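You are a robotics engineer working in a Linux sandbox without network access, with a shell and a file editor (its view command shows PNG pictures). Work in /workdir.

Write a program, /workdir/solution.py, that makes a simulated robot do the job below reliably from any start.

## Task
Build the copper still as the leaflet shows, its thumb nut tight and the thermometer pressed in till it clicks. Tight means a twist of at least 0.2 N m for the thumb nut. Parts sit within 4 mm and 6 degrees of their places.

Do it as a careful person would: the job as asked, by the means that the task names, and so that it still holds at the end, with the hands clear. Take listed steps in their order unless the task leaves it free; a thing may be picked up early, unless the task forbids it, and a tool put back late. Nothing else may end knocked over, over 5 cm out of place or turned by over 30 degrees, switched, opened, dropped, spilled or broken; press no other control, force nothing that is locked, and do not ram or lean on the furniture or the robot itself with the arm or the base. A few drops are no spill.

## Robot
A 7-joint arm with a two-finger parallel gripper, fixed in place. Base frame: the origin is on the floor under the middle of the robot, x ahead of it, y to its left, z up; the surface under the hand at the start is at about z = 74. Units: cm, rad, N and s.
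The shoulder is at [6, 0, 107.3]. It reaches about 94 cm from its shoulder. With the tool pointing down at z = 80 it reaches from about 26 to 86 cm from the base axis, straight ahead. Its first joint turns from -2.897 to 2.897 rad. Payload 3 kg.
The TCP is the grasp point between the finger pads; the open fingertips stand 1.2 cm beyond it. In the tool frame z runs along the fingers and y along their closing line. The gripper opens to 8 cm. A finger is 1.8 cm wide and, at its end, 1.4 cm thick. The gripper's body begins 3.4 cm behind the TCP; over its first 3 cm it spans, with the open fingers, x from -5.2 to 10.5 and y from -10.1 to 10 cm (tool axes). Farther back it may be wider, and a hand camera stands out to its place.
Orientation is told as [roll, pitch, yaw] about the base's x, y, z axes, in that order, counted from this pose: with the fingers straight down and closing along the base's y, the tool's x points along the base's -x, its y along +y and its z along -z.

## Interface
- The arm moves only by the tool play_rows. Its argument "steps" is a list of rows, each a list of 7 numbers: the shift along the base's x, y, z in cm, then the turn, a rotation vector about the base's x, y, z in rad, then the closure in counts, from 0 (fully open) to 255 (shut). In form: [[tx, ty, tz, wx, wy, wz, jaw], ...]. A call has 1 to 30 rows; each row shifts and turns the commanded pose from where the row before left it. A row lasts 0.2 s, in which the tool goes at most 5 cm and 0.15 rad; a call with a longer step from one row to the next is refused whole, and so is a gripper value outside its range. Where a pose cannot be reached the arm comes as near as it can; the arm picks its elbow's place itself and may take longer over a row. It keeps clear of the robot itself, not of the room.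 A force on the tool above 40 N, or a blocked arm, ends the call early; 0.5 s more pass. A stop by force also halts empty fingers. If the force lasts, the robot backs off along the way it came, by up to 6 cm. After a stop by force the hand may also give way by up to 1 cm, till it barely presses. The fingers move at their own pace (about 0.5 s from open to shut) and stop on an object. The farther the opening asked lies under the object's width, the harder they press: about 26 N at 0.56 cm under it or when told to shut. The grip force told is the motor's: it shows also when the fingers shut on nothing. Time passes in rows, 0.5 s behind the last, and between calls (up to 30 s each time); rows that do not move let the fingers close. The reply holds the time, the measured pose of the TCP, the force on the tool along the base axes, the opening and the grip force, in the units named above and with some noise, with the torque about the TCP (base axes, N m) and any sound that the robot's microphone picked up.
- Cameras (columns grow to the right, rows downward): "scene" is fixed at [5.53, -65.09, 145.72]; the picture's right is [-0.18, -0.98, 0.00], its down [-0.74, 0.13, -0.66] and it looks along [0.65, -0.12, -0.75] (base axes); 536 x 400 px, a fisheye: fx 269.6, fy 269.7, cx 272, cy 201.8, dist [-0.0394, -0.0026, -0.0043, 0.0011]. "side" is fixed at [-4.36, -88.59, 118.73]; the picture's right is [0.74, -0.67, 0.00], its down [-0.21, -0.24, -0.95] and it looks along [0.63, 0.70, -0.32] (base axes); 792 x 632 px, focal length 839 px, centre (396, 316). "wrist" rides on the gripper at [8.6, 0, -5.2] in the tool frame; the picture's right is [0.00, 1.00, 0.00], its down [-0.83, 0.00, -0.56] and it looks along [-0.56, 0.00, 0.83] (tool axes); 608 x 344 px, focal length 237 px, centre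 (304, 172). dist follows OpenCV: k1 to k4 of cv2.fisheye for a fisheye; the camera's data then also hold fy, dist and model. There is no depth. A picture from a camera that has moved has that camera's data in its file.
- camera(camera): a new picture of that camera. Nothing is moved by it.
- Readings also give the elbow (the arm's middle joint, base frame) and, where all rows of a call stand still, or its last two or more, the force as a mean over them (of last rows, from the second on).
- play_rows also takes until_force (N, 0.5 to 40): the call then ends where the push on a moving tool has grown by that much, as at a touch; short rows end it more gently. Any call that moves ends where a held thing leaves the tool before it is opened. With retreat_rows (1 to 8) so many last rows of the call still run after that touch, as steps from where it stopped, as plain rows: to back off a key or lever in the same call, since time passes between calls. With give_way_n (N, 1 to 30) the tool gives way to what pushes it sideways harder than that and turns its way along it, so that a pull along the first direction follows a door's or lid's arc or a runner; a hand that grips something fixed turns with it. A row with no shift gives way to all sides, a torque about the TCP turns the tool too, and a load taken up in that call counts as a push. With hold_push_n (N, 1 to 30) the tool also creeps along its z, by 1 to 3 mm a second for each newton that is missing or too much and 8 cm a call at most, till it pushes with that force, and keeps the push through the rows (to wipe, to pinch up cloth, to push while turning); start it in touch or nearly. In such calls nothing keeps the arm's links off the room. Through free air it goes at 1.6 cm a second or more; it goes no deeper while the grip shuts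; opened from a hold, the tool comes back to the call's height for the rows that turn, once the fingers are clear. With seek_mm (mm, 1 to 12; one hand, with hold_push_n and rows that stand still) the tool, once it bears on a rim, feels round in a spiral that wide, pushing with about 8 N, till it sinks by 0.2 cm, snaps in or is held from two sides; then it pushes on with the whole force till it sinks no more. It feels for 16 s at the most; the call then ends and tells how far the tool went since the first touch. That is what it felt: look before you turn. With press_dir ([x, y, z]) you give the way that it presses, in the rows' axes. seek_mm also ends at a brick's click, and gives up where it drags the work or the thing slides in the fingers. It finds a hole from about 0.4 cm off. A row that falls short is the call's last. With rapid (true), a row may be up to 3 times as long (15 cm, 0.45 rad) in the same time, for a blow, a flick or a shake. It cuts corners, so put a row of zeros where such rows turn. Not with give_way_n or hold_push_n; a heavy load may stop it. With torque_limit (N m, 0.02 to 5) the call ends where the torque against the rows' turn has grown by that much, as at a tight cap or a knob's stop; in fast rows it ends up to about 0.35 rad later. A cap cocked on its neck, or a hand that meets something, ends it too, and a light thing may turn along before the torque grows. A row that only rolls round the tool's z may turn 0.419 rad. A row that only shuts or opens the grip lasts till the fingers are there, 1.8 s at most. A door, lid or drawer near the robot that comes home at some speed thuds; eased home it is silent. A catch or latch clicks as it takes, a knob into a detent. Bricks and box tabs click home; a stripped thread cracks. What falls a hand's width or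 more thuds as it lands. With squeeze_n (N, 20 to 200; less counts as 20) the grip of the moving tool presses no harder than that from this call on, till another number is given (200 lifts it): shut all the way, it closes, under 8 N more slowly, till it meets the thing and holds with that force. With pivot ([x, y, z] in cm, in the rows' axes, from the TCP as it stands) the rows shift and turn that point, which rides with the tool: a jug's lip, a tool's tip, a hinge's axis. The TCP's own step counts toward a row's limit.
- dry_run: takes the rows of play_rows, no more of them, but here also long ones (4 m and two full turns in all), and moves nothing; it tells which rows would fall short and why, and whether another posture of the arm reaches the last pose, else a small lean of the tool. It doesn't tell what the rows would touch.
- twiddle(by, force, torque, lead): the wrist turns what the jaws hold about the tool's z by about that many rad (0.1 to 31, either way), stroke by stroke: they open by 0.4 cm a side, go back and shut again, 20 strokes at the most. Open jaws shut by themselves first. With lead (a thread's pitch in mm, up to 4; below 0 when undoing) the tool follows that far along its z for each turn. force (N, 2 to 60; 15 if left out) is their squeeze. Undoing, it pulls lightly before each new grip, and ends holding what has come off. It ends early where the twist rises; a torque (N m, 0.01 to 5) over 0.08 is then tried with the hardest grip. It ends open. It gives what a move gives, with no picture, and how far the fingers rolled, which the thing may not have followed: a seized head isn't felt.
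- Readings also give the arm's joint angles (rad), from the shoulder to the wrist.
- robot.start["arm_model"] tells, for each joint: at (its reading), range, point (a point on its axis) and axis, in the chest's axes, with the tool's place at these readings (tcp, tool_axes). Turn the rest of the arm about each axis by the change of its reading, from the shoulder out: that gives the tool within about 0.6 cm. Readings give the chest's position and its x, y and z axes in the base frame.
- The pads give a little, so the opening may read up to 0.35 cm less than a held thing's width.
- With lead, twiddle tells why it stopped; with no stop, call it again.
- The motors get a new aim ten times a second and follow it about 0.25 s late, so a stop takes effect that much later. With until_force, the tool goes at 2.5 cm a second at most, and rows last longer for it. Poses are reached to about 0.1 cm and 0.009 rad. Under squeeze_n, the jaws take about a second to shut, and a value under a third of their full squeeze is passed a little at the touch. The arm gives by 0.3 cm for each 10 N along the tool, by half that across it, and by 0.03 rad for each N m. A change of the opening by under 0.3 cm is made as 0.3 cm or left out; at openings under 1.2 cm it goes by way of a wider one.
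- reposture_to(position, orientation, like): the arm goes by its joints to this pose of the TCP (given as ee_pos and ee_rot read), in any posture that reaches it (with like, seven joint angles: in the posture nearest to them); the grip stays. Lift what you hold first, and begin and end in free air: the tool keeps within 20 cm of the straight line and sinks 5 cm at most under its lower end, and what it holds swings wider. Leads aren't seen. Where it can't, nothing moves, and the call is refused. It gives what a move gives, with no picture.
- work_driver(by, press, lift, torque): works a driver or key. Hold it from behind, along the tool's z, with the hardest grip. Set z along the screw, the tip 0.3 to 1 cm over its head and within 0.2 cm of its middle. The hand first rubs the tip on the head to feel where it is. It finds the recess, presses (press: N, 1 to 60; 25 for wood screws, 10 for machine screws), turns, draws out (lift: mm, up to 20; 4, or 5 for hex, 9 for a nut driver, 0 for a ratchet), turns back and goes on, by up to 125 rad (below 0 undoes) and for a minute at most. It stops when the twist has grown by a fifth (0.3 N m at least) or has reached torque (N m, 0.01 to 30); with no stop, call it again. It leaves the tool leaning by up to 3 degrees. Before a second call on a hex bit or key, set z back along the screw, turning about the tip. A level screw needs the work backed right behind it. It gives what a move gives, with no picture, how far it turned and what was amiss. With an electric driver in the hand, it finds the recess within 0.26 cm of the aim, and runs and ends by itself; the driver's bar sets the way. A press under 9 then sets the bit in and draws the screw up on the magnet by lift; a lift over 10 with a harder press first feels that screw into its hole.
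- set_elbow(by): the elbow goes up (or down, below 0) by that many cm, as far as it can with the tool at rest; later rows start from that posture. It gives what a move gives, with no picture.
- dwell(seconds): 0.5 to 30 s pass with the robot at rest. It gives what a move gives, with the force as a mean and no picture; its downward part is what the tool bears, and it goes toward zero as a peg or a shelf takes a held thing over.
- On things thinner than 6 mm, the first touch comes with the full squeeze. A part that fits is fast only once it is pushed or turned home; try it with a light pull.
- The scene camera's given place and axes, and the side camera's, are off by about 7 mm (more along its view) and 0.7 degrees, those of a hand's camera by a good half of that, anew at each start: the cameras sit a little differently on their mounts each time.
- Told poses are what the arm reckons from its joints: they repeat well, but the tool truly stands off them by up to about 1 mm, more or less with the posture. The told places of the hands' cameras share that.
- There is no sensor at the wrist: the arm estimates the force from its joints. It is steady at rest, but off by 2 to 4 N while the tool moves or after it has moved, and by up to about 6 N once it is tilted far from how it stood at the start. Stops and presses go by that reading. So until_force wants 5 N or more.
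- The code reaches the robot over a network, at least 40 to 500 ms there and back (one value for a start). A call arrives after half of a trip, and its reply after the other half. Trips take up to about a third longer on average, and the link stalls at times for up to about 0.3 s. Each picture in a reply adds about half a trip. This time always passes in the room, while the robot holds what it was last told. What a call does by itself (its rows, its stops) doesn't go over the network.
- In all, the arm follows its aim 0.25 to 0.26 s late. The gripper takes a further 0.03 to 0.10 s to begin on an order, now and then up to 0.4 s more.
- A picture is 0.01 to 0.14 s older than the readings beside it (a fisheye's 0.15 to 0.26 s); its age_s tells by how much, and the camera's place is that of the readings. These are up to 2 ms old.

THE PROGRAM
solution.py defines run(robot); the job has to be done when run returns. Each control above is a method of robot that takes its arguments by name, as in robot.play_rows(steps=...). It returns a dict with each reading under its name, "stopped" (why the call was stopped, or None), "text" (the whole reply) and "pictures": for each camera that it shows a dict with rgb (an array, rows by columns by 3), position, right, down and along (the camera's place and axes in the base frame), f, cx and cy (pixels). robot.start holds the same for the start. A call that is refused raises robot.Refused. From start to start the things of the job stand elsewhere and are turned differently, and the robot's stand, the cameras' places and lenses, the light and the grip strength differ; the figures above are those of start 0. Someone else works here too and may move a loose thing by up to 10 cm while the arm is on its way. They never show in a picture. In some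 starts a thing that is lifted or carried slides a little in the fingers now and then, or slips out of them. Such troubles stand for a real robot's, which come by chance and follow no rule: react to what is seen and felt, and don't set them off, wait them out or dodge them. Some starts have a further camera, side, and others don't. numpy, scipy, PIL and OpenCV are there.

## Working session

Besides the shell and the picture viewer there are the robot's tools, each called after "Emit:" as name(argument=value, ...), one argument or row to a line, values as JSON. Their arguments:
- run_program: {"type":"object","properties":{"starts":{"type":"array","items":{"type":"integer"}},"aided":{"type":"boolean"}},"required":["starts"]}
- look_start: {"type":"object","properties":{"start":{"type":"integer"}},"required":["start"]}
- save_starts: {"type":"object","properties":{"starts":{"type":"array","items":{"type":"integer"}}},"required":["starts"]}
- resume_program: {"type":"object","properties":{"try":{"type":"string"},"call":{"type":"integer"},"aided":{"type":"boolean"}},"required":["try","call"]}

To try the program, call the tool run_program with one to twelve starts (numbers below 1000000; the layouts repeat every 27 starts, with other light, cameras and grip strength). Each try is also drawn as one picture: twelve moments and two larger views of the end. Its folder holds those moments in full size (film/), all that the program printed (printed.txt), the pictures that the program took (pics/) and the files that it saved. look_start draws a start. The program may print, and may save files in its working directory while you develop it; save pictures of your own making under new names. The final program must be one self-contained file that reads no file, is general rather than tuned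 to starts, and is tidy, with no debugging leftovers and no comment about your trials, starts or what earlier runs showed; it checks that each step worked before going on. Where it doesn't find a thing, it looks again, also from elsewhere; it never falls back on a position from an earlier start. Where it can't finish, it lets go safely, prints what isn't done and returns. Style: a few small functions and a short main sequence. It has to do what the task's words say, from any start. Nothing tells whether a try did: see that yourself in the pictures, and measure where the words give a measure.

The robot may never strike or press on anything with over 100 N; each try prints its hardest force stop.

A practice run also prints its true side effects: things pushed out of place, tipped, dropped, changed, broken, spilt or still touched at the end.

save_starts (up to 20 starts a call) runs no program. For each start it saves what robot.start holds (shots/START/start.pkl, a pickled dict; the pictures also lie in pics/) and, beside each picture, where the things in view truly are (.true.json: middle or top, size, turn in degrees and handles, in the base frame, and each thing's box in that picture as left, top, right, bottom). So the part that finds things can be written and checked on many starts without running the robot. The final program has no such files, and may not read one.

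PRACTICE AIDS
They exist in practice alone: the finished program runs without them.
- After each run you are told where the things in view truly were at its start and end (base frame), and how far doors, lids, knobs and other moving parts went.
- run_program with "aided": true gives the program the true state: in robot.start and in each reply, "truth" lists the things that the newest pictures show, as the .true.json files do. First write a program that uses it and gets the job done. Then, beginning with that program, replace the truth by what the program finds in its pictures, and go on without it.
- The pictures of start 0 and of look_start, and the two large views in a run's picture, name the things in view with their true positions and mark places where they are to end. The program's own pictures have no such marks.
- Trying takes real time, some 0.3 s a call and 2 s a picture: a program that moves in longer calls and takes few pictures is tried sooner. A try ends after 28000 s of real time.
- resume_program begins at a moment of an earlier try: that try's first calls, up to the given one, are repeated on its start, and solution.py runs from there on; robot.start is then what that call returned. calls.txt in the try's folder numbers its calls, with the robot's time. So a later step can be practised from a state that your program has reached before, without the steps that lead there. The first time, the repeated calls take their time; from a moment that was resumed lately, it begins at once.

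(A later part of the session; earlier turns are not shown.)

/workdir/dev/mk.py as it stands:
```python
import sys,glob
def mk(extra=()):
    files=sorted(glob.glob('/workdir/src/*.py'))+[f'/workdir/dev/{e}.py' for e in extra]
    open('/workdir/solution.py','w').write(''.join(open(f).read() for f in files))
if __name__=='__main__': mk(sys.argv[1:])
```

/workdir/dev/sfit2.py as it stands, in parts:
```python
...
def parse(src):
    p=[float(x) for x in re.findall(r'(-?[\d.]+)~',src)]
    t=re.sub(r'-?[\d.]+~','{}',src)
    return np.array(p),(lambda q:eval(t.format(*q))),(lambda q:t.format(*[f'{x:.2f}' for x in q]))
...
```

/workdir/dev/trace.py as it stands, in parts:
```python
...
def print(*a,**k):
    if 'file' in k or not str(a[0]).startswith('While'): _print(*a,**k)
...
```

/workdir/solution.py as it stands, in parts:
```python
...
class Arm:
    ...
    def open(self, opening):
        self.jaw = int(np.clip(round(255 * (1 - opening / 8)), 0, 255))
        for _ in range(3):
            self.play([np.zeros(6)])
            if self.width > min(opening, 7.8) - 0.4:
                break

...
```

```bash
cd /workdir && grep -n "MOVE\|grasp\|held\|ADD\|TROUBLE\|down\|press\|about" runs/036_start177/trace.txt | cut -c1-150 | head -24; python dev/mk.py; wc -l solution.py; awk 'length>120{print FILENAME": "FNR": "length}' src/*.py; grep -n "development\|pickle\|open(" solution.py | grep -v "arm.open\|def open" | head; python -c "import ast;ast.parse(open('solution.py').read())"
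```

```text
1:   0 1641s   2c MOVE thermometer -> None None
2:   0 1641s   9c ADD thermometer 114
3:   0 1641s  16c ADD thermometer 124
4:   0 1641s  19c MOVE thermometer -> thermometer park
6:  11 1673s  22c grasp thermometer [ 0.33 -0.05  1.13] lean 158 [-0.33 54.94 75.87 -1.14  0.    0.38] dq [ 0.    0.    0.   -0.    0.07  0.   -0.04]
7:  18 1681s  22c held thermometer corr [0.05 0.01 0.07] err [-0.02  0.08 -0.  ] tilt 180/180 w 3.02
10:  29 1694s  22c   down True [ 0.02 -0.01  0.01] [-0.7, 0.5, 0.8]
11:  41 1711s  23c about thermometer 0.77 3 [ 41.59 -26.72  77.08] err [-0.06  0.13  0.09] tilt 177/180 seat [ -8.75 -33.93 -25.52]
14:  41 1711s  27c MOVE thermometer -> thermometer park
18:  73 1796s  35c grasp thermometer [0.   0.   1.06] lean 152 [-0.64 44.71 75.83  3.16 -0.06 -0.49] dq [ 0.26  0.02 -0.26 -0.    0.14  0.01 -0.1 ]
19:  80 1803s  35c held thermometer corr [0.13 0.01 0.1 ] err [-0.07  0.07 -0.1 ] tilt 176/180 w 3.04
22:  93 1830s  36c   down True [ 0.03 -0.04 -0.06] [-1.5, -1.7, 1.3]
24: 107 1853s  37c about thermometer 0.76 3 [ 39.94 -27.71  75.7 ] err [0.05 0.02 0.05] tilt 92/92 seat [-10.4  -34.92 -26.9 ]
27: 107 1853s  38c MOVE thermometer -> thermometer seat
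29: 118 1870s  41c grasp thermometer [-0.48  0.    3.08] lean 72 [-0.62 45.   76.01  1.12  0.    0.35] dq [ 0.02  0.   -0.03 -0.   -0.07  0.    0.05]
30: 125 1878s  41c held thermometer corr [ 0.03 -0.07  0.01] err [-0.    0.01 -0.  ] tilt 92/92 w 3.04
33: 137 1900s  42c   down True [-0.    0.08  0.49] [0.1, 0.1, 0.7]
35: 144 1905s  42c press True [-0.1, -2.5, 8.7] 105.7
37: 158 1928s  42c about thermometer 0.86 3 [ 50.36   7.31 102.65] err [-0.04  0.12  0.05] tilt 0/1 seat [0.02 0.1  0.05]
1667 solution.py
```

Emit:
run_program(
  starts=[300,301,302,303,304,305,306,307,308,309,310,315],
)

```text
start 300: the program ran to its end; ended at 1246 s after 750 calls; force stops 0; side effects: none; picture: runs/037_start300/film.png
truly, at the start (base frame, cm): spirit burner middle [44.8, 9.3, 75.7], turned 95.0 degrees; stove ring middle [61.7, 13.1, 76.5], turned -74.0 degrees; boiler pot middle [73.5, -5.6, 77.7], turned -21.0 degrees; seal ring middle [50.0, 16.8, 74.7], turned 86.0 degrees; herb column middle [72.9, 13.8, 77.0], turned -86.0 degrees; lavender basket middle [69.4, 35.0, 77.1], turned 87.0 degrees; onion head middle [60.1, 26.1, 77.9], turned 94.0 degrees; receiver bottle middle [79.4, -21.7, 77.9], turned 174.0 degrees; cooler bracket middle [71.5, -44.2, 76.4], turned -79.0 degrees; cooler jacket middle [44.5, -32.3, 79.9], turned 131.0 degrees; cooling coil middle [41.4, -13.7, 80.6], turned -45.0 degrees; swan neck middle [82.4, -15.1, 76.7], turned 0.0 degrees; thumb nut middle [52.3, -42.4, 74.8], turned 146.0 degrees; thermometer middle [67.6, -36.7, 77.7], turned -79.0 degrees; still base middle [56.5, -10.0, 80.6], turned -90.0 degrees; parts board middle [72.7, -37.4, 75.7], turned -79.0 degrees
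truly, at the end (base frame, cm): spirit burner middle [55.3, -2.9, 77.5], turned 80.0 degrees; stove ring middle [55.2, -3.0, 78.3], turned -103.0 degrees; boiler pot middle [55.3, -3.0, 83.9], turned -21.0 degrees; seal ring middle [55.4, -3.0, 87.6], turned 59.0 degrees; herb column middle [55.3, -3.0, 90.1], turned -102.0 degrees; lavender basket middle [55.4, -3.0, 91.8], turned 72.0 degrees; onion head middle [55.4, -3.0, 95.8], turned 68.0 degrees; receiver bottle middle [55.3, -16.9, 79.7], turned -22.0 degrees; cooler bracket middle [58.1, -17.0, 85.7], turned -90.0 degrees; cooler jacket middle [55.3, -17.1, 89.8], turned 132.0 degrees; cooling coil middle [55.2, -17.0, 93.2], turned -45.0 degrees; swan neck middle [55.3, -10.0, 101.1], turned -91.0 degrees; thumb nut middle [60.3, -17.0, 86.9], turned 124.0 degrees; thermometer middle [55.4, -2.9, 104.1], turned -90.0 degrees; still base middle [56.5, -10.0, 80.6], turned -90.0 degrees
While trying to fit the neck: stopped in row 3: the held thing left the tool
The still is built.

start 301: the program ran to its end; ended at 1331 s after 734 calls; force stops 0; side effects: none; picture: runs/037_start301/film.png
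truly, at the start (base frame, cm): spirit burner middle [36.0, 20.2, 75.7], turned -30.0 degrees; stove ring middle [63.6, 30.4, 76.5], turned -17.0 degrees; boiler pot middle [73.0, 14.6, 77.7], turned 176.0 degrees; seal ring middle [40.9, 10.8, 74.7], turned 156.0 degrees; herb column middle [77.1, 31.5, 77.0], turned -128.0 degrees; lavender basket middle [67.7, 49.2, 77.1], turned -16.0 degrees; onion head middle [56.0, 43.8, 77.9], turned 62.0 degrees; receiver bottle middle [54.3, -21.8, 77.9], turned -72.0 degrees; cooler bracket middle [71.9, -31.9, 76.4], turned -97.0 degrees; cooler jacket middle [47.1, -22.7, 79.9], turned -70.0 degrees; cooling coil middle [53.8, -37.8, 80.6], turned -11.0 degrees; swan neck middle [77.5, -5.0, 76.7], turned -147.0 degrees; thumb nut middle [62.1, -30.7, 74.8], turned 168.0 degrees; thermometer middle [70.5, -23.6, 77.7], turned -97.0 degrees; still base middle [56.5, 0.0, 80.6], turned -90.0 degrees; parts board middle [75.1, -25.8, 75.7], turned -97.0 degrees
truly, at the end (base frame, cm): spirit burner middle [55.3, 6.9, 77.5], turned -70.0 degrees; stove ring middle [55.4, 6.9, 78.3], turned -62.0 degrees; boiler pot middle [55.5, 6.9, 83.9], turned -180.0 degrees; seal ring middle [55.5, 6.9, 87.6], turned 131.0 degrees; herb column middle [55.4, 6.9, 90.1], turned -128.0 degrees; lavender basket middle [55.5, 6.9, 91.8], turned -61.0 degrees; onion head middle [55.5, 7.0, 95.8], turned 31.0 degrees; receiver bottle middle [55.4, -7.1, 79.7], turned 169.0 degrees; cooler bracket middle [58.1, -7.1, 85.7], turned -90.0 degrees; cooler jacket middle [55.3, -7.0, 89.8], turned -71.0 degrees; cooling coil middle [55.3, -7.0, 93.2], turned 20.0 degrees; swan neck middle [55.5, 0.0, 101.1], turned -91.0 degrees; thumb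 nut middle [60.3, -7.0, 86.9], turned 127.0 degrees; thermometer middle [55.6, 7.0, 104.1], turned -30.0 degrees; still base middle [56.5, 0.0, 80.6], turned -90.0 degrees
truly, parts that move: dial turns from 0 (shut) to 355 (open) degrees: 0 at the start, 0 to 0 on the way, 0 at the end
While trying to fit the burner: not everything is where it was
The still is built.

start 302: the program ran to its end; ended at 1353 s after 788 calls; force stops 0; side effects: none; picture: runs/037_start302/film.png
truly, at the start (base frame, cm): spirit burner middle [46.4, 8.9, 75.7], turned 99.0 degrees; stove ring middle [63.1, 7.7, 76.5], turned -104.0 degrees; boiler pot middle [78.8, 11.5, 77.7], turned -89.0 degrees; seal ring middle [78.1, 26.9, 74.7], turned -13.0 degrees; herb column middle [54.3, 18.4, 77.0], turned 31.0 degrees; lavender basket middle [69.0, 18.4, 77.1], turned -85.0 degrees; onion head middle [75.8, -1.1, 77.9], turned 99.0 degrees; receiver bottle middle [56.4, -48.7, 77.9], turned 133.0 degrees; cooler bracket middle [72.3, -55.5, 76.4], turned -72.0 degrees; cooler jacket middle [79.4, -11.3, 79.9], turned 86.0 degrees; cooling coil middle [45.3, -19.3, 80.6], turned 145.0 degrees; swan neck middle [87.6, -25.3, 76.7], turned 151.0 degrees; thumb nut middle [55.0, -34.8, 74.8], turned -26.0 degrees; thermometer middle [67.5, -48.5, 77.7], turned -72.0 degrees; still base middle [61.5, -15.0, 80.6], turned -90.0 degrees
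truly, at the end (base frame, cm): spirit burner middle [60.3, -7.9, 77.5], turned 24.0 degrees; stove ring middle [60.3, -8.0, 78.3], turned -134.0 degrees; boiler pot middle [60.3, -7.9, 83.9], turned -120.0 degrees; seal ring middle [60.1, -7.9, 87.6], turned -29.0 degrees; herb column middle [60.1, -7.9, 90.1], turned -1.0 degrees; lavender basket middle [60.2, -7.9, 91.8], turned -115.0 degrees; onion head middle [60.2, -8.0, 95.8], turned 150.0 degrees; receiver bottle middle [60.2, -22.0, 79.7], turned 44.0 degrees; cooler bracket middle [63.2, -22.0, 85.7], turned -89.0 degrees; cooler jacket middle [60.3, -22.1, 89.8], turned 44.0 degrees; cooling coil middle [60.3, -22.0, 93.2], turned 145.0 degrees; swan neck middle [60.3, -15.0, 101.1], turned -90.0 degrees; thumb nut middle [65.3, -22.0, 86.9], turned 8.0 degrees; thermometer middle [60.2, -8.0, 104.1], turned -75.0 degrees; still base middle [61.5, -15.0, 80.6], turned -90.0 degrees
truly, parts that move: dial turns from 0 (shut) to 355 (open) degrees: 0 at the start, 0 to 0 on the way, 0 at the end
The still is built.

start 303: the program ran to its end; ended at 1245 s after 693 calls; force stops 0; side effects: none; picture: runs/037_start303/film.png
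truly, at the start (base frame, cm): spirit burner middle [32.9, 17.4, 75.7], turned 12.0 degrees; stove ring middle [69.8, 13.7, 76.5], turned -130.0 degrees; boiler pot middle [76.6, -2.9, 77.7], turned 141.0 degrees; seal ring middle [45.8, 10.0, 74.7], turned 95.0 degrees; herb column middle [55.3, 35.0, 77.0], turned 143.0 degrees; lavender basket middle [68.3, 30.4, 77.1], turned -17.0 degrees; onion head middle [53.5, 20.5, 77.9], turned -100.0 degrees; receiver bottle middle [43.6, -46.0, 77.9], turned 143.0 degrees; cooler bracket middle [64.6, -47.0, 76.4], turned -90.0 degrees; cooler jacket middle [57.3, -28.6, 79.9], turned -6.0 degrees; cooling coil middle [73.9, -20.4, 80.6], turned 101.0 degrees; swan neck middle [73.8, -34.7, 77.1], turned -144.0 degrees; thumb nut middle [50.5, -35.8, 74.8], turned 63.0 degrees; thermometer middle [62.2, -38.9, 77.7], turned -90.0 degrees; still base middle [56.5, -10.0, 80.6], turned -90.0 degrees
truly, at the end (base frame, cm): spirit burner middle [55.4, -3.0, 77.5], turned -33.0 degrees; stove ring middle [55.3, -3.1, 78.3], turned -129.0 degrees; boiler pot middle [55.4, -3.0, 83.9], turned 142.0 degrees; seal ring middle [55.3, -3.0, 87.6], turned 96.0 degrees; herb column middle [55.3, -3.0, 90.1], turned 113.0 degrees; lavender basket middle [55.4, -3.1, 91.8], turned -47.0 degrees; onion head middle [55.2, -3.0, 95.8], turned -134.0 degrees; receiver bottle middle [55.2, -17.1, 79.7], turned 52.0 degrees; cooler bracket middle [58.2, -17.0, 85.7], turned -90.0 degrees; cooler jacket middle [55.4, -16.9, 89.8], turned -6.0 degrees; cooling coil middle [55.4, -17.0, 93.2], turned 100.0 degrees; swan neck middle [55.3, -10.1, 101.1], turned -89.0 degrees; thumb nut middle [60.3, -17.0, 86.9], turned -6.0 degrees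; thermometer middle [55.2, -3.1, 104.1], turned -105.0 degrees; still base middle [56.5, -10.0, 80.6], turned -90.0 degrees
The still is built.

start 304: the program ran to its end; ended at 1217 s after 738 calls; force stops 0; side effects: none; picture: runs/037_start304/film.png
truly, at the start (base frame, cm): spirit burner middle [83.1, 7.7, 75.7], turned -3.0 degrees; stove ring middle [78.6, -9.2, 76.5], turned -5.0 degrees; boiler pot middle [76.0, 22.9, 77.7], turned -114.0 degrees; seal ring middle [48.9, 27.0, 74.7], turned -46.0 degrees; herb column middle [39.6, 0.5, 77.0], turned -10.0 degrees; lavender basket middle [80.4, 40.5, 77.1], turned -115.0 degrees; onion head middle [71.3, 40.3, 77.9], turned -6.0 degrees; receiver bottle middle [46.9, -28.2, 77.9], turned -137.0 degrees; cooler bracket middle [67.3, -43.9, 76.4], turned -92.0 degrees; cooler jacket middle [84.7, -38.6, 79.9], turned -69.0 degrees; cooling coil middle [78.6, -20.7, 80.6], turned 53.0 degrees; swan neck middle [57.6, -37.2, 76.7], turned -85.0 degrees; thumb nut middle [42.8, -20.7, 74.8], turned 154.0 degrees; thermometer middle [65.2, -35.7, 77.7], turned -92.0 degrees; still base middle [61.5, -5.0, 80.6], turned -90.0 degrees
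truly, at the end (base frame, cm): spirit burner middle [60.2, 2.0, 77.5], turned -3.0 degrees; stove ring middle [60.3, 2.0, 78.3], turned -14.0 degrees; boiler pot middle [60.3, 2.1, 83.9], turned -135.0 degrees; seal ring middle [60.3, 2.1, 87.6], turned -75.0 degrees; herb column middle [60.2, 2.0, 90.1], turned -11.0 degrees; lavender basket middle [60.2, 2.0, 91.8], turned -161.0 degrees; onion head middle [60.2, 2.0, 95.8], turned -36.0 degrees; receiver bottle middle [60.3, -12.0, 79.7], turned 119.0 degrees; cooler bracket middle [63.2, -12.0, 85.7], turned -90.0 degrees; cooler jacket middle [60.4, -12.0, 89.8], turned -44.0 degrees; cooling coil middle [60.4, -12.0, 93.2], turned 54.0 degrees; swan neck middle [60.3, -4.9, 101.1], turned -89.0 degrees; thumb nut middle [65.3, -12.0, 86.9], turned 146.0 degrees; thermometer middle [60.2, 2.1, 104.1], turned -16.0 degrees; still base middle [61.5, -5.0, 80.6], turned -90.0 degrees
truly, parts that move: dial turns from 0 (shut) to 355 (open) degrees: 0 at the start, 0 to 0 on the way, 0 at the end
While trying to fit the stove: stopped in row 5: the held thing left the tool
The still is built.

start 305: the program ran to its end; ended at 1371 s after 699 calls; force stops 0; side effects: none; picture: runs/037_start305/film.png
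truly, at the start (base frame, cm): spirit burner middle [77.1, 6.9, 75.7], turned -1.0 degrees; stove ring middle [56.2, 27.6, 76.5], turned -95.0 degrees; boiler pot middle [69.2, 30.5, 77.7], turned -98.0 degrees; seal ring middle [58.2, 39.4, 74.7], turned 87.0 degrees; herb column middle [42.1, 39.2, 77.0], turned -11.0 degrees; lavender basket middle [66.0, 0.9, 77.1], turned 125.0 degrees; onion head middle [64.4, 52.4, 77.9], turned 174.0 degrees; receiver bottle middle [33.0, 3.7, 77.9], turned 173.0 degrees; cooler bracket middle [56.4, -29.3, 76.4], turned -88.0 degrees; cooler jacket middle [75.3, -19.5, 79.9], turned 72.0 degrees; cooling coil middle [66.5, -39.7, 80.6], turned 12.0 degrees; swan neck middle [46.2, -34.8, 76.7], turned 98.0 degrees; thumb nut middle [40.2, -32.4, 74.8], turned -116.0 degrees; thermometer middle [53.8, -21.3, 77.7], turned -88.0 degrees; parts board middle [58.7, -22.8, 75.7], turned -88.0 degrees; still base middle [51.5, 5.0, 80.6], turned -90.0 degrees
truly, at the end (base frame, cm): spirit burner middle [50.3, 12.2, 77.5], turned 59.0 degrees; stove ring middle [50.4, 12.2, 78.3], turned -93.0 degrees; boiler pot middle [50.3, 12.2, 83.9], turned -113.0 degrees; seal ring middle [50.3, 12.1, 87.6], turned 60.0 degrees; herb column middle [50.3, 12.1, 90.1], turned -39.0 degrees; lavender basket middle [50.3, 12.2, 91.8], turned 155.0 degrees; onion head middle [50.2, 12.1, 95.8], turned 145.0 degrees; receiver bottle middle [50.4, -1.8, 79.7], turned 8.0 degrees; cooler bracket middle [53.3, -2.0, 85.7], turned -88.0 degrees; cooler jacket middle [50.4, -1.9, 89.8], turned 56.0 degrees; cooling coil middle [50.5, -1.9, 93.2], turned 44.0 degrees; swan neck middle [50.4, 5.1, 101.1], turned -89.0 degrees; thumb nut middle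 [55.4, -1.9, 86.9], turned -145.0 degrees; thermometer middle [50.2, 12.1, 104.1], turned -17.0 degrees; still base middle [51.6, 5.1, 80.6], turned -90.0 degrees
truly, parts that move: dial turns from 0 (shut) to 355 (open) degrees: 0 at the start, 0 to 0 on the way, 0 at the end
The still is built.

start 306: the program ran to its end; ended at 1523 s after 884 calls; force stops 0; side effects: none; picture: runs/037_start306/film.png
truly, at the start (base frame, cm): spirit burner middle [38.2, 21.0, 75.7], turned 102.0 degrees; stove ring middle [56.4, 33.4, 76.5], turned -98.0 degrees; boiler pot middle [68.8, 29.3, 77.7], turned -95.0 degrees; seal ring middle [69.9, 50.9, 74.7], turned -22.0 degrees; herb column middle [45.7, 52.4, 77.0], turned 134.0 degrees; lavender basket middle [54.7, 44.6, 77.1], turned -2.0 degrees; onion head middle [30.7, 40.4, 77.9], turned -15.0 degrees; receiver bottle middle [31.4, 3.4, 77.9], turned -177.0 degrees; cooler bracket middle [61.2, -35.2, 76.4], turned -103.0 degrees; cooler jacket middle [67.4, 5.8, 79.9], turned 12.0 degrees; cooling coil middle [35.5, -36.7, 80.6], turned -167.0 degrees; swan neck middle [43.9, -25.4, 76.7], turned 166.0 degrees; thumb nut middle [76.2, -8.4, 74.8], turned -10.0 degrees; thermometer middle [60.7, -26.8, 77.7], turned -103.0 degrees; still base middle [51.5, 5.0, 80.6], turned -90.0 degrees
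truly, at the end (base frame, cm): spirit burner middle [50.3, 12.0, 77.5], turned 102.0 degrees; stove ring middle [50.4, 12.0, 78.3], turned -128.0 degrees; boiler pot middle [50.4, 12.0, 83.9], turned -111.0 degrees; seal ring middle [50.5, 12.0, 87.6], turned -10.0 degrees; herb column middle [50.4, 12.0, 90.1], turned 74.0 degrees; lavender basket middle [50.3, 12.1, 91.8], turned -32.0 degrees; onion head middle [50.4, 11.9, 95.8], turned -60.0 degrees; receiver bottle middle [50.4, -2.0, 79.7], turned 78.0 degrees; cooler bracket middle [53.2, -2.0, 85.7], turned -91.0 degrees; cooler jacket middle [50.3, -1.9, 89.8], turned -33.0 degrees; cooling coil middle [50.2, -2.0, 93.2], turned -119.0 degrees; swan neck middle [50.3, 5.0, 101.1], turned -91.0 degrees; thumb nut middle [55.3, -2.0, 86.9], turned -53.0 degrees; thermometer middle [50.4, 12.0, 104.1], turned -29.0 degrees; still base middle [51.5, 5.0, 80.6], turned -90.0 degrees
truly, parts that move: dial turns from 0 (shut) to 355 (open) degrees: 0 at the start, 0 to 0 on the way, 0 at the end
While trying to fit the nut: stopped in row 5: the held thing left the tool
While trying to fit the coil: stopped in row 4: the held thing left the tool
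While trying to fit the neck: stopped in row 4: the held thing left the tool
The still is built.

start 307: the program ran to its end; ended at 1344 s after 722 calls; force stops 0; side effects: none; picture: runs/037_start307/film.png
truly, at the start (base frame, cm): spirit burner middle [74.7, -1.9, 75.7], turned 138.0 degrees; stove ring middle [87.1, 11.5, 76.5], turned 49.0 degrees; boiler pot middle [79.8, 25.0, 77.7], turned -90.0 degrees; seal ring middle [53.5, 22.5, 74.7], turned 9.0 degrees; herb column middle [64.5, 43.2, 77.0], turned -132.0 degrees; lavender basket middle [65.3, 34.3, 77.1], turned -158.0 degrees; onion head middle [68.3, 23.6, 77.9], turned -5.0 degrees; receiver bottle middle [72.3, -13.9, 77.9], turned 91.0 degrees; cooler bracket middle [67.8, -36.6, 76.4], turned -90.0 degrees; cooler jacket middle [83.6, -8.6, 79.9], turned -79.0 degrees; cooling coil middle [43.5, -32.2, 80.6], turned 14.0 degrees; swan neck middle [68.9, -46.1, 76.7], turned -153.0 degrees; thumb nut middle [87.5, -19.4, 74.8], turned 87.0 degrees; thermometer middle [65.4, -28.5, 77.7], turned -90.0 degrees; parts board middle [70.2, -30.1, 75.7], turned -90.0 degrees
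truly, at the end (base frame, cm): spirit burner middle [60.4, 7.0, 77.5], turned 92.0 degrees; stove ring middle [60.3, 6.9, 78.3], turned 43.0 degrees; boiler pot middle [60.3, 7.0, 83.9], turned -105.0 degrees; seal ring middle [60.3, 7.1, 87.6], turned -23.0 degrees; herb column middle [60.3, 7.0, 90.1], turned -178.0 degrees; lavender basket middle [60.4, 7.1, 91.8], turned 142.0 degrees; onion head middle [60.4, 7.0, 95.8], turned -19.0 degrees; receiver bottle middle [60.3, -7.0, 79.7], turned -28.0 degrees; cooler bracket middle [63.2, -6.9, 85.7], turned -90.0 degrees; cooler jacket middle [60.4, -6.9, 89.8], turned -97.0 degrees; cooling coil middle [60.4, -7.0, 93.2], turned 59.0 degrees; swan neck middle [60.4, 0.0, 101.1], turned -90.0 degrees; thumb nut middle [65.4, -7.0, 86.9], turned -170.0 degrees; thermometer middle [60.4, 7.0, 104.1], turned -18.0 degrees; still base middle [61.5, 0.0, 80.6], turned -90.0 degrees
truly, parts that move: dial turns from 0 (shut) to 355 (open) degrees: 0 at the start, 0 to 0 on the way, 0 at the end
While trying to fit the stove: not everything is where it was
The still is built.

start 308: the program ran to its end; ended at 1434 s after 763 calls; force stops 0; side effects: none; picture: runs/037_start308/film.png
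truly, at the start (base frame, cm): spirit burner middle [27.9, -39.3, 75.7], turned 129.0 degrees; stove ring middle [13.7, -75.5, 76.5], turned 120.0 degrees; boiler pot middle [28.3, -64.8, 77.7], turned 26.0 degrees; seal ring middle [33.2, -47.9, 74.7], turned -60.0 degrees; herb column middle [45.5, -47.5, 77.0], turned 26.0 degrees; lavender basket middle [11.8, -64.1, 77.1], turned -107.0 degrees; onion head middle [43.4, -61.8, 77.9], turned 4.0 degrees; receiver bottle middle [-13.6, -46.8, 77.9], turned -80.0 degrees; cooler bracket middle [-32.0, -59.6, 76.4], turned -180.0 degrees; cooler jacket middle [1.3, -67.0, 79.9], turned 2.0 degrees; cooling coil middle [-32.7, -43.0, 80.6], turned 48.0 degrees; swan neck middle [-22.5, -74.9, 76.7], turned 26.0 degrees; thumb nut middle [0.0, -34.5, 74.8], turned -158.0 degrees; thermometer middle [-23.9, -57.2, 77.7], turned 180.0 degrees; still base middle [5.0, -51.5, 80.6], turned 180.0 degrees
truly, at the end (base frame, cm): spirit burner middle [12.1, -50.3, 77.5], turned 84.0 degrees; stove ring middle [12.0, -50.3, 78.3], turned 107.0 degrees; boiler pot middle [12.0, -50.4, 83.9], turned 11.0 degrees; seal ring middle [11.9, -50.3, 87.6], turned -107.0 degrees; herb column middle [11.9, -50.3, 90.1], turned -18.0 degrees; lavender basket middle [12.0, -50.3, 91.8], turned -107.0 degrees; onion head middle [11.9, -50.2, 95.8], turned -26.0 degrees; receiver bottle middle [-2.1, -50.4, 79.7], turned -155.0 degrees; cooler bracket middle [-2.0, -53.1, 85.7], turned -180.0 degrees; cooler jacket middle [-1.9, -50.3, 89.8], turned -25.0 degrees; cooling coil middle [-2.0, -50.4, 93.2], turned 93.0 degrees; swan neck middle [5.0, -50.4, 101.1], turned -179.0 degrees; thumb nut middle [-2.0, -55.4, 86.9], turned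 -176.0 degrees; thermometer middle [12.0, -50.3, 104.1], turned -106.0 degrees; still base middle [5.0, -51.6, 80.6], turned -180.0 degrees
truly, parts that move: dial turns from 0 (shut) to 355 (open) degrees: 0 at the start, 0 to 0 on the way, 0 at the end
The still is built.

start 309: the program ran to its end; ended at 1314 s after 699 calls; force stops 0; side effects: none; picture: runs/037_start309/film.png
truly, at the start (base frame, cm): spirit burner middle [77.9, 2.9, 75.7], turned 121.0 degrees; stove ring middle [75.7, 16.5, 76.5], turned 81.0 degrees; boiler pot middle [90.2, 0.1, 77.7], turned -101.0 degrees; seal ring middle [60.5, 28.5, 74.7], turned -142.0 degrees; herb column middle [63.7, 38.7, 77.0], turned 20.0 degrees; lavender basket middle [58.8, 13.6, 77.1], turned -103.0 degrees; onion head middle [77.7, 36.8, 77.9], turned -173.0 degrees; receiver bottle middle [53.9, -24.4, 77.9], turned -26.0 degrees; cooler bracket middle [69.2, -43.3, 76.4], turned -93.0 degrees; cooler jacket middle [58.1, -48.6, 79.9], turned 21.0 degrees; cooling coil middle [85.5, -18.7, 80.6], turned -174.0 degrees; swan neck middle [86.0, -35.3, 76.7], turned -69.0 degrees; thumb nut middle [56.3, -35.2, 74.8], turned 58.0 degrees; thermometer middle [67.3, -35.1, 77.7], turned -93.0 degrees; still base middle [61.5, -5.0, 80.6], turned -90.0 degrees
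truly, at the end (base frame, cm): stove ring middle [60.3, 2.0, 78.3], turned 50.0 degrees; boiler pot middle [60.4, 2.0, 83.9], turned -101.0 degrees; seal ring middle [60.3, 2.0, 87.6], turned -172.0 degrees; herb column middle [60.3, 2.0, 90.1], turned -10.0 degrees; lavender basket middle [60.3, 2.0, 91.8], turned -42.0 degrees; onion head middle [60.3, 2.1, 95.8], turned 157.0 degrees; receiver bottle middle [60.3, -12.0, 79.7], turned -132.0 degrees; cooler bracket middle [63.1, -11.9, 85.7], turned -91.0 degrees; cooler jacket middle [60.4, -11.9, 89.8], turned 24.0 degrees; cooling coil middle [60.4, -12.0, 93.2], turned -159.0 degrees; swan neck middle [60.4, -4.9, 101.1], turned -90.0 degrees; thumb nut middle [65.3, -12.0, 86.9], turned 63.0 degrees; thermometer middle [60.3, 2.1, 104.1], turned -16.0 degrees; still base middle [61.5, -5.0, 80.6], turned -90.0 degrees
truly, parts that move: dial turns from 0 (shut) to 355 (open) degrees: 0 at the start, 0 to 0 on the way, 0 at the end
The still is built.

start 310: the program ran to its end; ended at 1198 s after 692 calls; force stops 0; side effects: none; picture: runs/037_start310/film.png
truly, at the start (base frame, cm): spirit burner middle [59.7, 23.3, 75.7], turned 130.0 degrees; stove ring middle [71.8, 7.2, 76.5], turned -75.0 degrees; boiler pot middle [63.0, 33.5, 77.7], turned -85.0 degrees; seal ring middle [35.8, 28.6, 74.7], turned 8.0 degrees; herb column middle [35.2, 19.4, 77.0], turned -169.0 degrees; lavender basket middle [50.5, 49.6, 77.1], turned -60.0 degrees; onion head middle [66.1, 47.0, 77.9], turned 121.0 degrees; receiver bottle middle [39.2, -13.6, 77.9], turned 107.0 degrees; cooler bracket middle [56.4, -30.3, 76.4], turned -98.0 degrees; cooler jacket middle [43.1,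 -34.7, 79.9], turned 176.0 degrees; cooling coil middle [42.4, -22.3, 80.6], turned -65.0 degrees; swan neck middle [79.9, -10.4, 76.7], turned 52.0 degrees; thumb nut middle [69.1, -41.7, 74.8], turned 166.0 degrees; thermometer middle [55.2, -22.0, 77.7], turned -98.0 degrees; parts board middle [59.7, -24.2, 75.7], turned -98.0 degrees; still base middle [51.5, 5.0, 80.6], turned -90.0 degrees
truly, at the end (base frame, cm): spirit burner middle [50.3, 11.9, 77.5], turned 129.0 degrees; stove ring middle [50.3, 12.1, 78.3], turned -76.0 degrees; boiler pot middle [50.2, 12.0, 83.9], turned -100.0 degrees; seal ring middle [50.2, 12.1, 87.6], turned -85.0 degrees; herb column middle [50.2, 12.0, 90.1], turned -169.0 degrees; lavender basket middle [50.3, 12.0, 91.8], turned -90.0 degrees; onion head middle [50.2, 12.1, 95.8], turned 91.0 degrees; receiver bottle middle [50.2, -2.0, 79.7], turned -88.0 degrees; cooler bracket middle [53.1, -2.0, 85.7], turned -90.0 degrees; cooler jacket middle [50.2, -2.0, 89.8], turned -167.0 degrees; cooling coil middle [50.2, -2.0, 93.2], turned -36.0 degrees; swan neck middle [50.2, 5.1, 101.1], turned -90.0 degrees; thumb nut middle [55.3, -2.0, 86.9], turned 154.0 degrees; thermometer middle [50.2, 12.1, 104.1], turned -31.0 degrees; still base middle [51.5, 5.0, 80.6], turned -90.0 degrees
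truly, parts that move: dial turns from 0 (shut) to 355 (open) degrees: 0 at the start, 0 to 0 on the way, 0 at the end
The still is built.

start 315: the program ran to its end; ended at 1266 s after 696 calls; force stops 0; side effects: none; picture: runs/037_start315/film.png
truly, at the start (base frame, cm): spirit burner middle [86.2, 31.4, 75.7], turned -41.0 degrees; stove ring middle [71.4, 33.9, 76.5], turned 16.0 degrees; boiler pot middle [83.8, 4.1, 77.7], turned 110.0 degrees; seal ring middle [52.0, 33.7, 74.7], turned -120.0 degrees; herb column middle [75.6, 49.4, 77.0], turned -163.0 degrees; lavender basket middle [55.0, 44.2, 77.1], turned -111.0 degrees; onion head middle [83.5, 18.4, 77.9], turned 173.0 degrees; receiver bottle middle [68.8, -34.2, 77.9], turned -49.0 degrees; cooler bracket middle [82.2, -21.7, 76.4], turned -97.0 degrees; cooler jacket middle [52.7, -9.9, 79.9], turned -143.0 degrees; cooling coil middle [49.5, -20.6, 80.6], turned -68.0 degrees; swan neck middle [70.8, -19.6, 76.7], turned 101.0 degrees; thumb nut middle [67.4, -21.9, 74.8], turned 144.0 degrees; thermometer middle [80.9, -13.4, 77.7], turned -97.0 degrees
truly, at the end (base frame, cm): spirit burner middle [65.3, 11.9, 77.5], turned -56.0 degrees; stove ring middle [65.5, 11.9, 78.3], turned 0.0 degrees; boiler pot middle [65.4, 11.9, 83.9], turned 141.0 degrees; seal ring middle [65.3, 11.9, 87.6], turned -163.0 degrees; herb column middle [65.3, 11.9, 90.1], turned -178.0 degrees; lavender basket middle [65.4, 11.8, 91.8], turned -141.0 degrees; onion head middle [65.3, 11.8, 95.8], turned -157.0 degrees; receiver bottle middle [65.3, -2.0, 79.7], turned -63.0 degrees; cooler bracket middle [68.2, -2.1, 85.7], turned -90.0 degrees; cooler jacket middle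 [65.3, -2.2, 89.8], turned -143.0 degrees; cooling coil middle [65.3, -2.2, 93.2], turned -39.0 degrees; swan neck middle [65.3, 4.8, 101.1], turned -90.0 degrees; thumb nut middle [70.3, -2.1, 86.9], turned 106.0 degrees; thermometer middle [65.3, 11.8, 104.1], turned 15.0 degrees; still base middle [66.5, 4.9, 80.6], turned -90.0 degrees
truly, parts that move: dial turns from 0 (shut) to 355 (open) degrees: 0 at the start, 0 to 0 on the way, 0 at the end
The still is built.
```

```bash
cd /workdir && wc -l solution.py && ls runs | tail -15 && ls runs/037_start309 && cat runs/037_start309/printed.txt | tail -30 && python -c "import ast;ast.parse(open('solution.py').read());print('ok')"
```

```text
1667 solution.py
034_start207
035_start169
036_start177
037_start300
037_start301
037_start302
037_start303
037_start304
037_start305
037_start306
037_start307
037_start308
037_start309
037_start310
037_start315
calls.txt
film
film.png
pics
printed.txt
solution.py
The still is built.
ok
```

View /workdir/runs/037_start309/film.png

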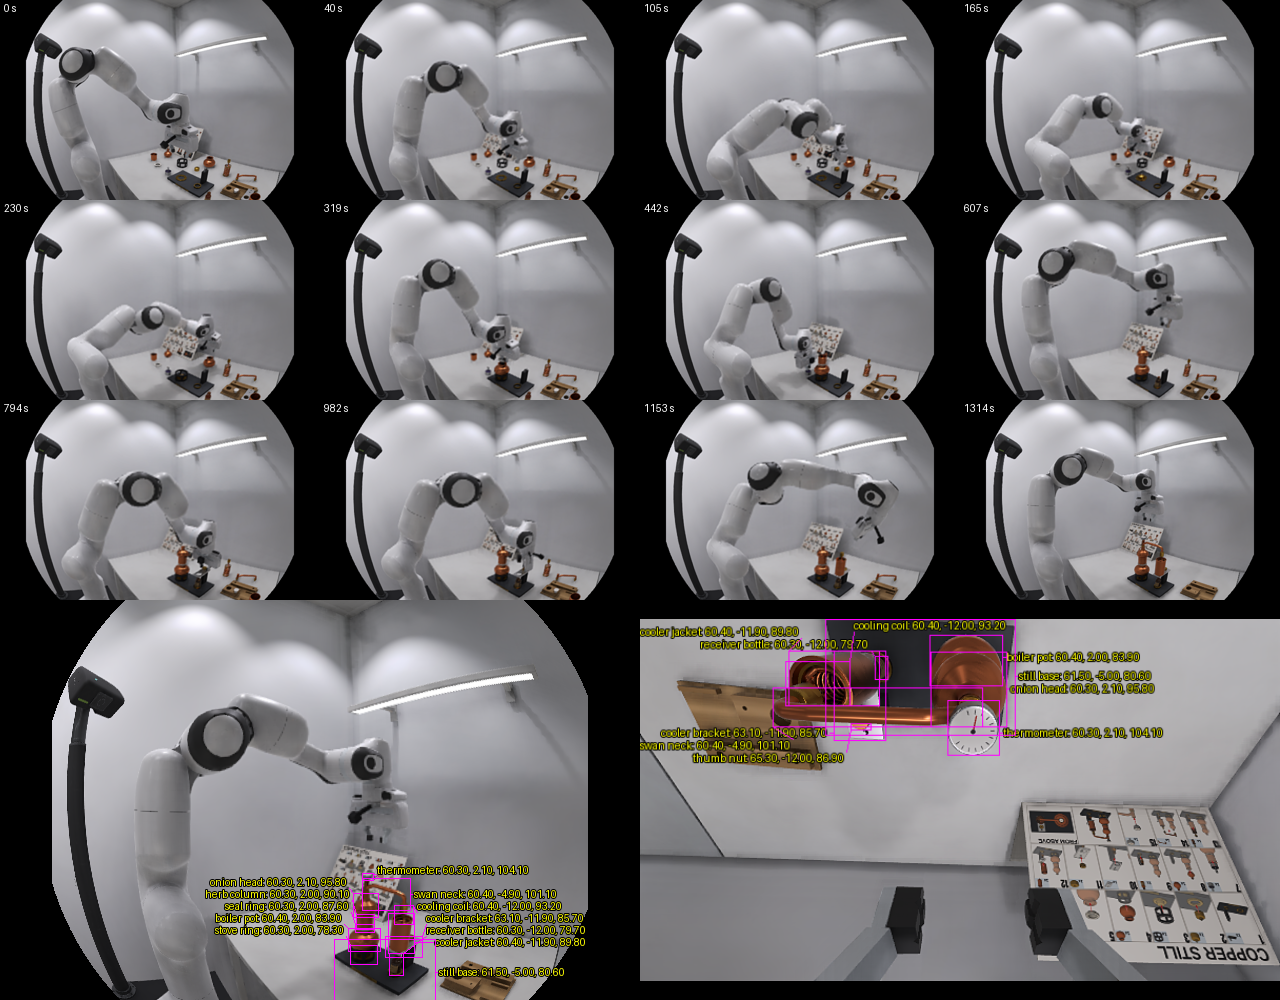

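```bash
cd /workdir && cmp solution.py runs/037_start309/solution.py && echo same && ls runs/037_start309/film && ls runs/037_start309/pics | grep png | head -60 && head -70 runs/037_start309/calls.txt | cut -c1-140; grep -n "open(\|pickle\|truth\|import " solution.py
```

```text
same
00_0s.png
01_40s.png
02_105s.png
03_165s.png
04_230s.png
05_319s.png
06_442s.png
07_607s.png
08_794s.png
09_982s.png
10_1153s.png
11_1314s.png
000_scene.png
000_side.png
000_wrist.png
004_wrist.png
008_wrist.png
012_wrist.png
015_wrist.png
019_wrist.png
023_wrist.png
026_wrist.png
030_wrist.png
034_wrist.png
038_wrist.png
042_wrist.png
047_wrist.png
051_wrist.png
060_wrist.png
073_wrist.png
081_wrist.png
091_wrist.png
095_wrist.png
103_wrist.png
111_wrist.png
123_wrist.png
131_wrist.png
141_wrist.png
145_wrist.png
150_wrist.png
159_wrist.png
171_wrist.png
179_wrist.png
187_wrist.png
194_wrist.png
199_wrist.png
206_wrist.png
218_wrist.png
226_wrist.png
234_wrist.png
239_wrist.png
243_wrist.png
251_wrist.png
262_wrist.png
270_wrist.png
279_wrist.png
283_wrist.png
287_wrist.png
296_wrist.png
308_wrist.png
315_wrist.png
325_wrist.png
329_wrist.png
333_wrist.png
341_wrist.png
352_wrist.png
360_wrist.png
368_wrist.png
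372_wrist.png
377_wrist.png
385_wrist.png
397_wrist.png
1 1.5 s play_rows
2 2.7 s reposture_to
3 3.7 s play_rows
4 4.0 s camera
5 7.6 s play_rows
6 8.6 s play_rows
7 8.8 s camera
8 11.7 s play_rows
9 12.6 s play_rows
10 12.9 s camera
11 15.7 s play_rows
12 16.7 s play_rows
13 16.9 s camera
14 19.9 s play_rows
15 20.9 s play_rows
16 21.2 s camera
17 24.7 s play_rows
18 25.7 s play_rows
19 26.0 s camera
20 29.3 s play_rows
21 30.3 s play_rows
22 30.6 s camera
23 34.4 s play_rows
24 35.4 s play_rows
25 35.7 s camera
26 40.5 s play_rows
27 41.5 s play_rows
28 41.8 s camera
29 46.5 s play_rows
30 47.5 s play_rows
31 47.8 s camera
32 53.0 s play_rows
33 53.9 s play_rows
34 54.2 s camera
35 61.2 s play_rows
36 63.4 s play_rows
37 64.4 s play_rows
38 64.6 s camera
39 67.6 s play_rows
40 68.6 s play_rows
41 68.8 s camera
42 99.2 s play_rows
43 101.9 s play_rows
44 102.9 s play_rows
45 103.8 s play_rows
46 104.8 s play_rows
47 105.8 s play_rows
48 106.1 s camera
49 107.6 s play_rows
50 108.6 s play_rows
51 109.6 s play_rows
52 110.7 s play_rows
53 113.9 s play_rows
54 114.9 s play_rows
55 115.8 s play_rows
56 116.8 s play_rows
57 118.0 s play_rows
58 119.0 s play_rows
59 119.3 s camera
60 120.8 s play_rows
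61 123.6 s play_rows
62 124.5 s play_rows
63 125.5 s play_rows
64 126.5 s play_rows
65 127.5 s play_rows
66 127.8 s camera
67 129.2 s play_rows
68 130.2 s play_rows
69 131.2 s play_rows
70 134.3 s play_rows
2:from collections import Counter
3:from contextlib import suppress
4:from dataclasses import dataclass
5:from functools import cache, cached_property
6:from itertools import islice, product
7:from operator import attrgetter, itemgetter
9:import cv2
10:import numpy as np
11:from scipy import ndimage
12:from scipy.linalg import block_diag
13:from scipy.sparse import coo_matrix, csgraph
14:from scipy.spatial import ConvexHull, Delaunay, cKDTree
15:from scipy.spatial.transform import Rotation
1121:    def open(self, opening):
1390:        bench.arm.open(grasp.opening)
1417:    arm.open(0)
1494:    arm.open(load.width + 1)
1536:    arm.open(0)
1543:    arm.open(4)
1565:    arm.open(4)
1575:    arm.open(4)
1606:    arm.open(np.clip(arm.width + 1, 3, 8))
```

```bash
cd /workdir && python -c "
from PIL import Image
ims=[Image.open(f'runs/037_start309/pics/{n}_wrist.png').convert('RGB') for n in ['091','095','131','141','145','150']]
W,H=ims[0].size
o=Image.new('RGB',(2*W,3*H))
for i,m in enumerate(ims): o.paste(m,((i%2)*W,(i//2)*H))
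o.save('/tmp/burner309_check.png')
"
```

```text
(no output)
```

View /tmp/burner309_check.png

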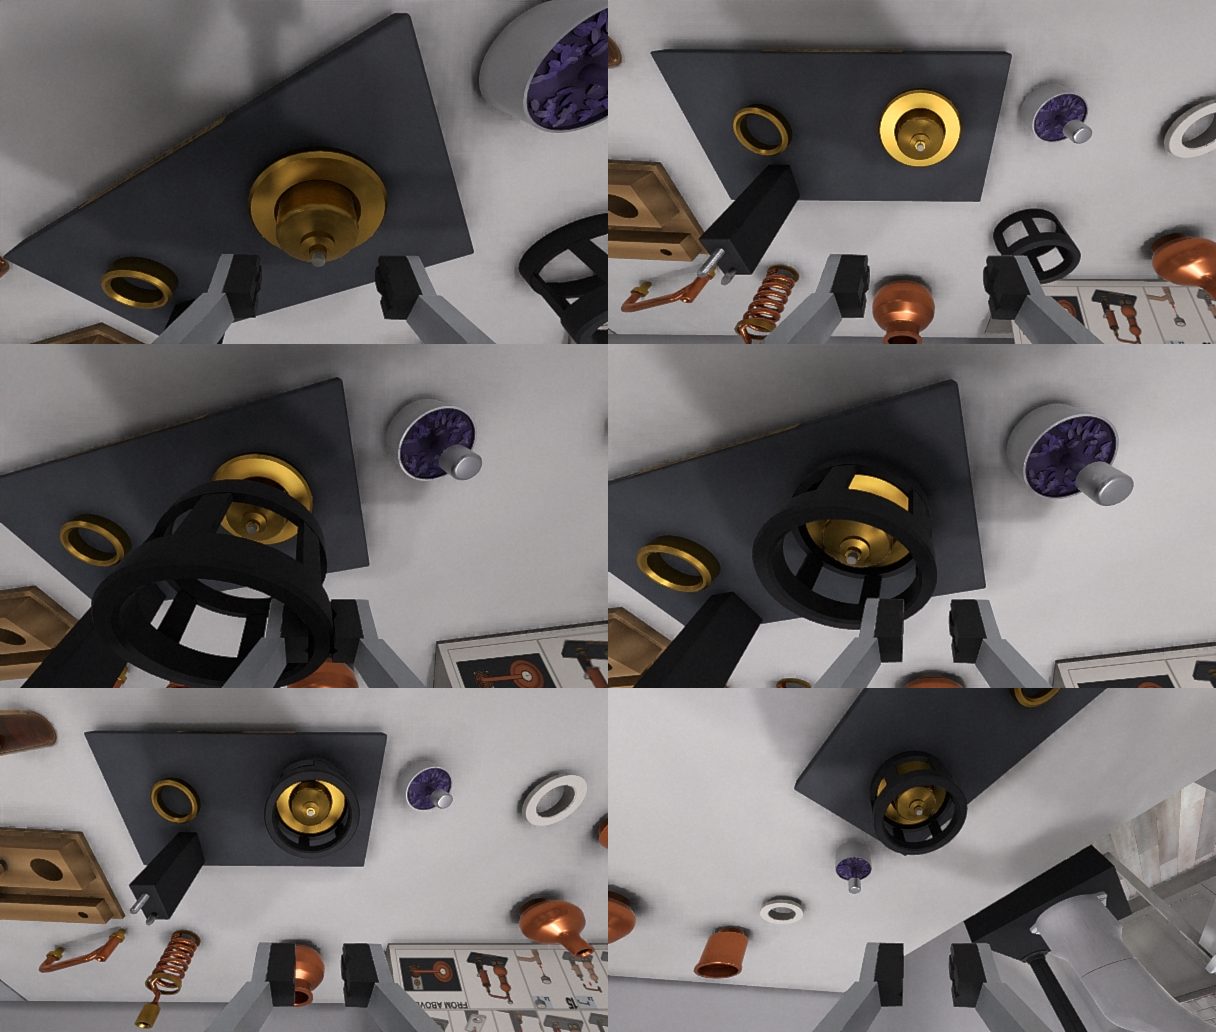

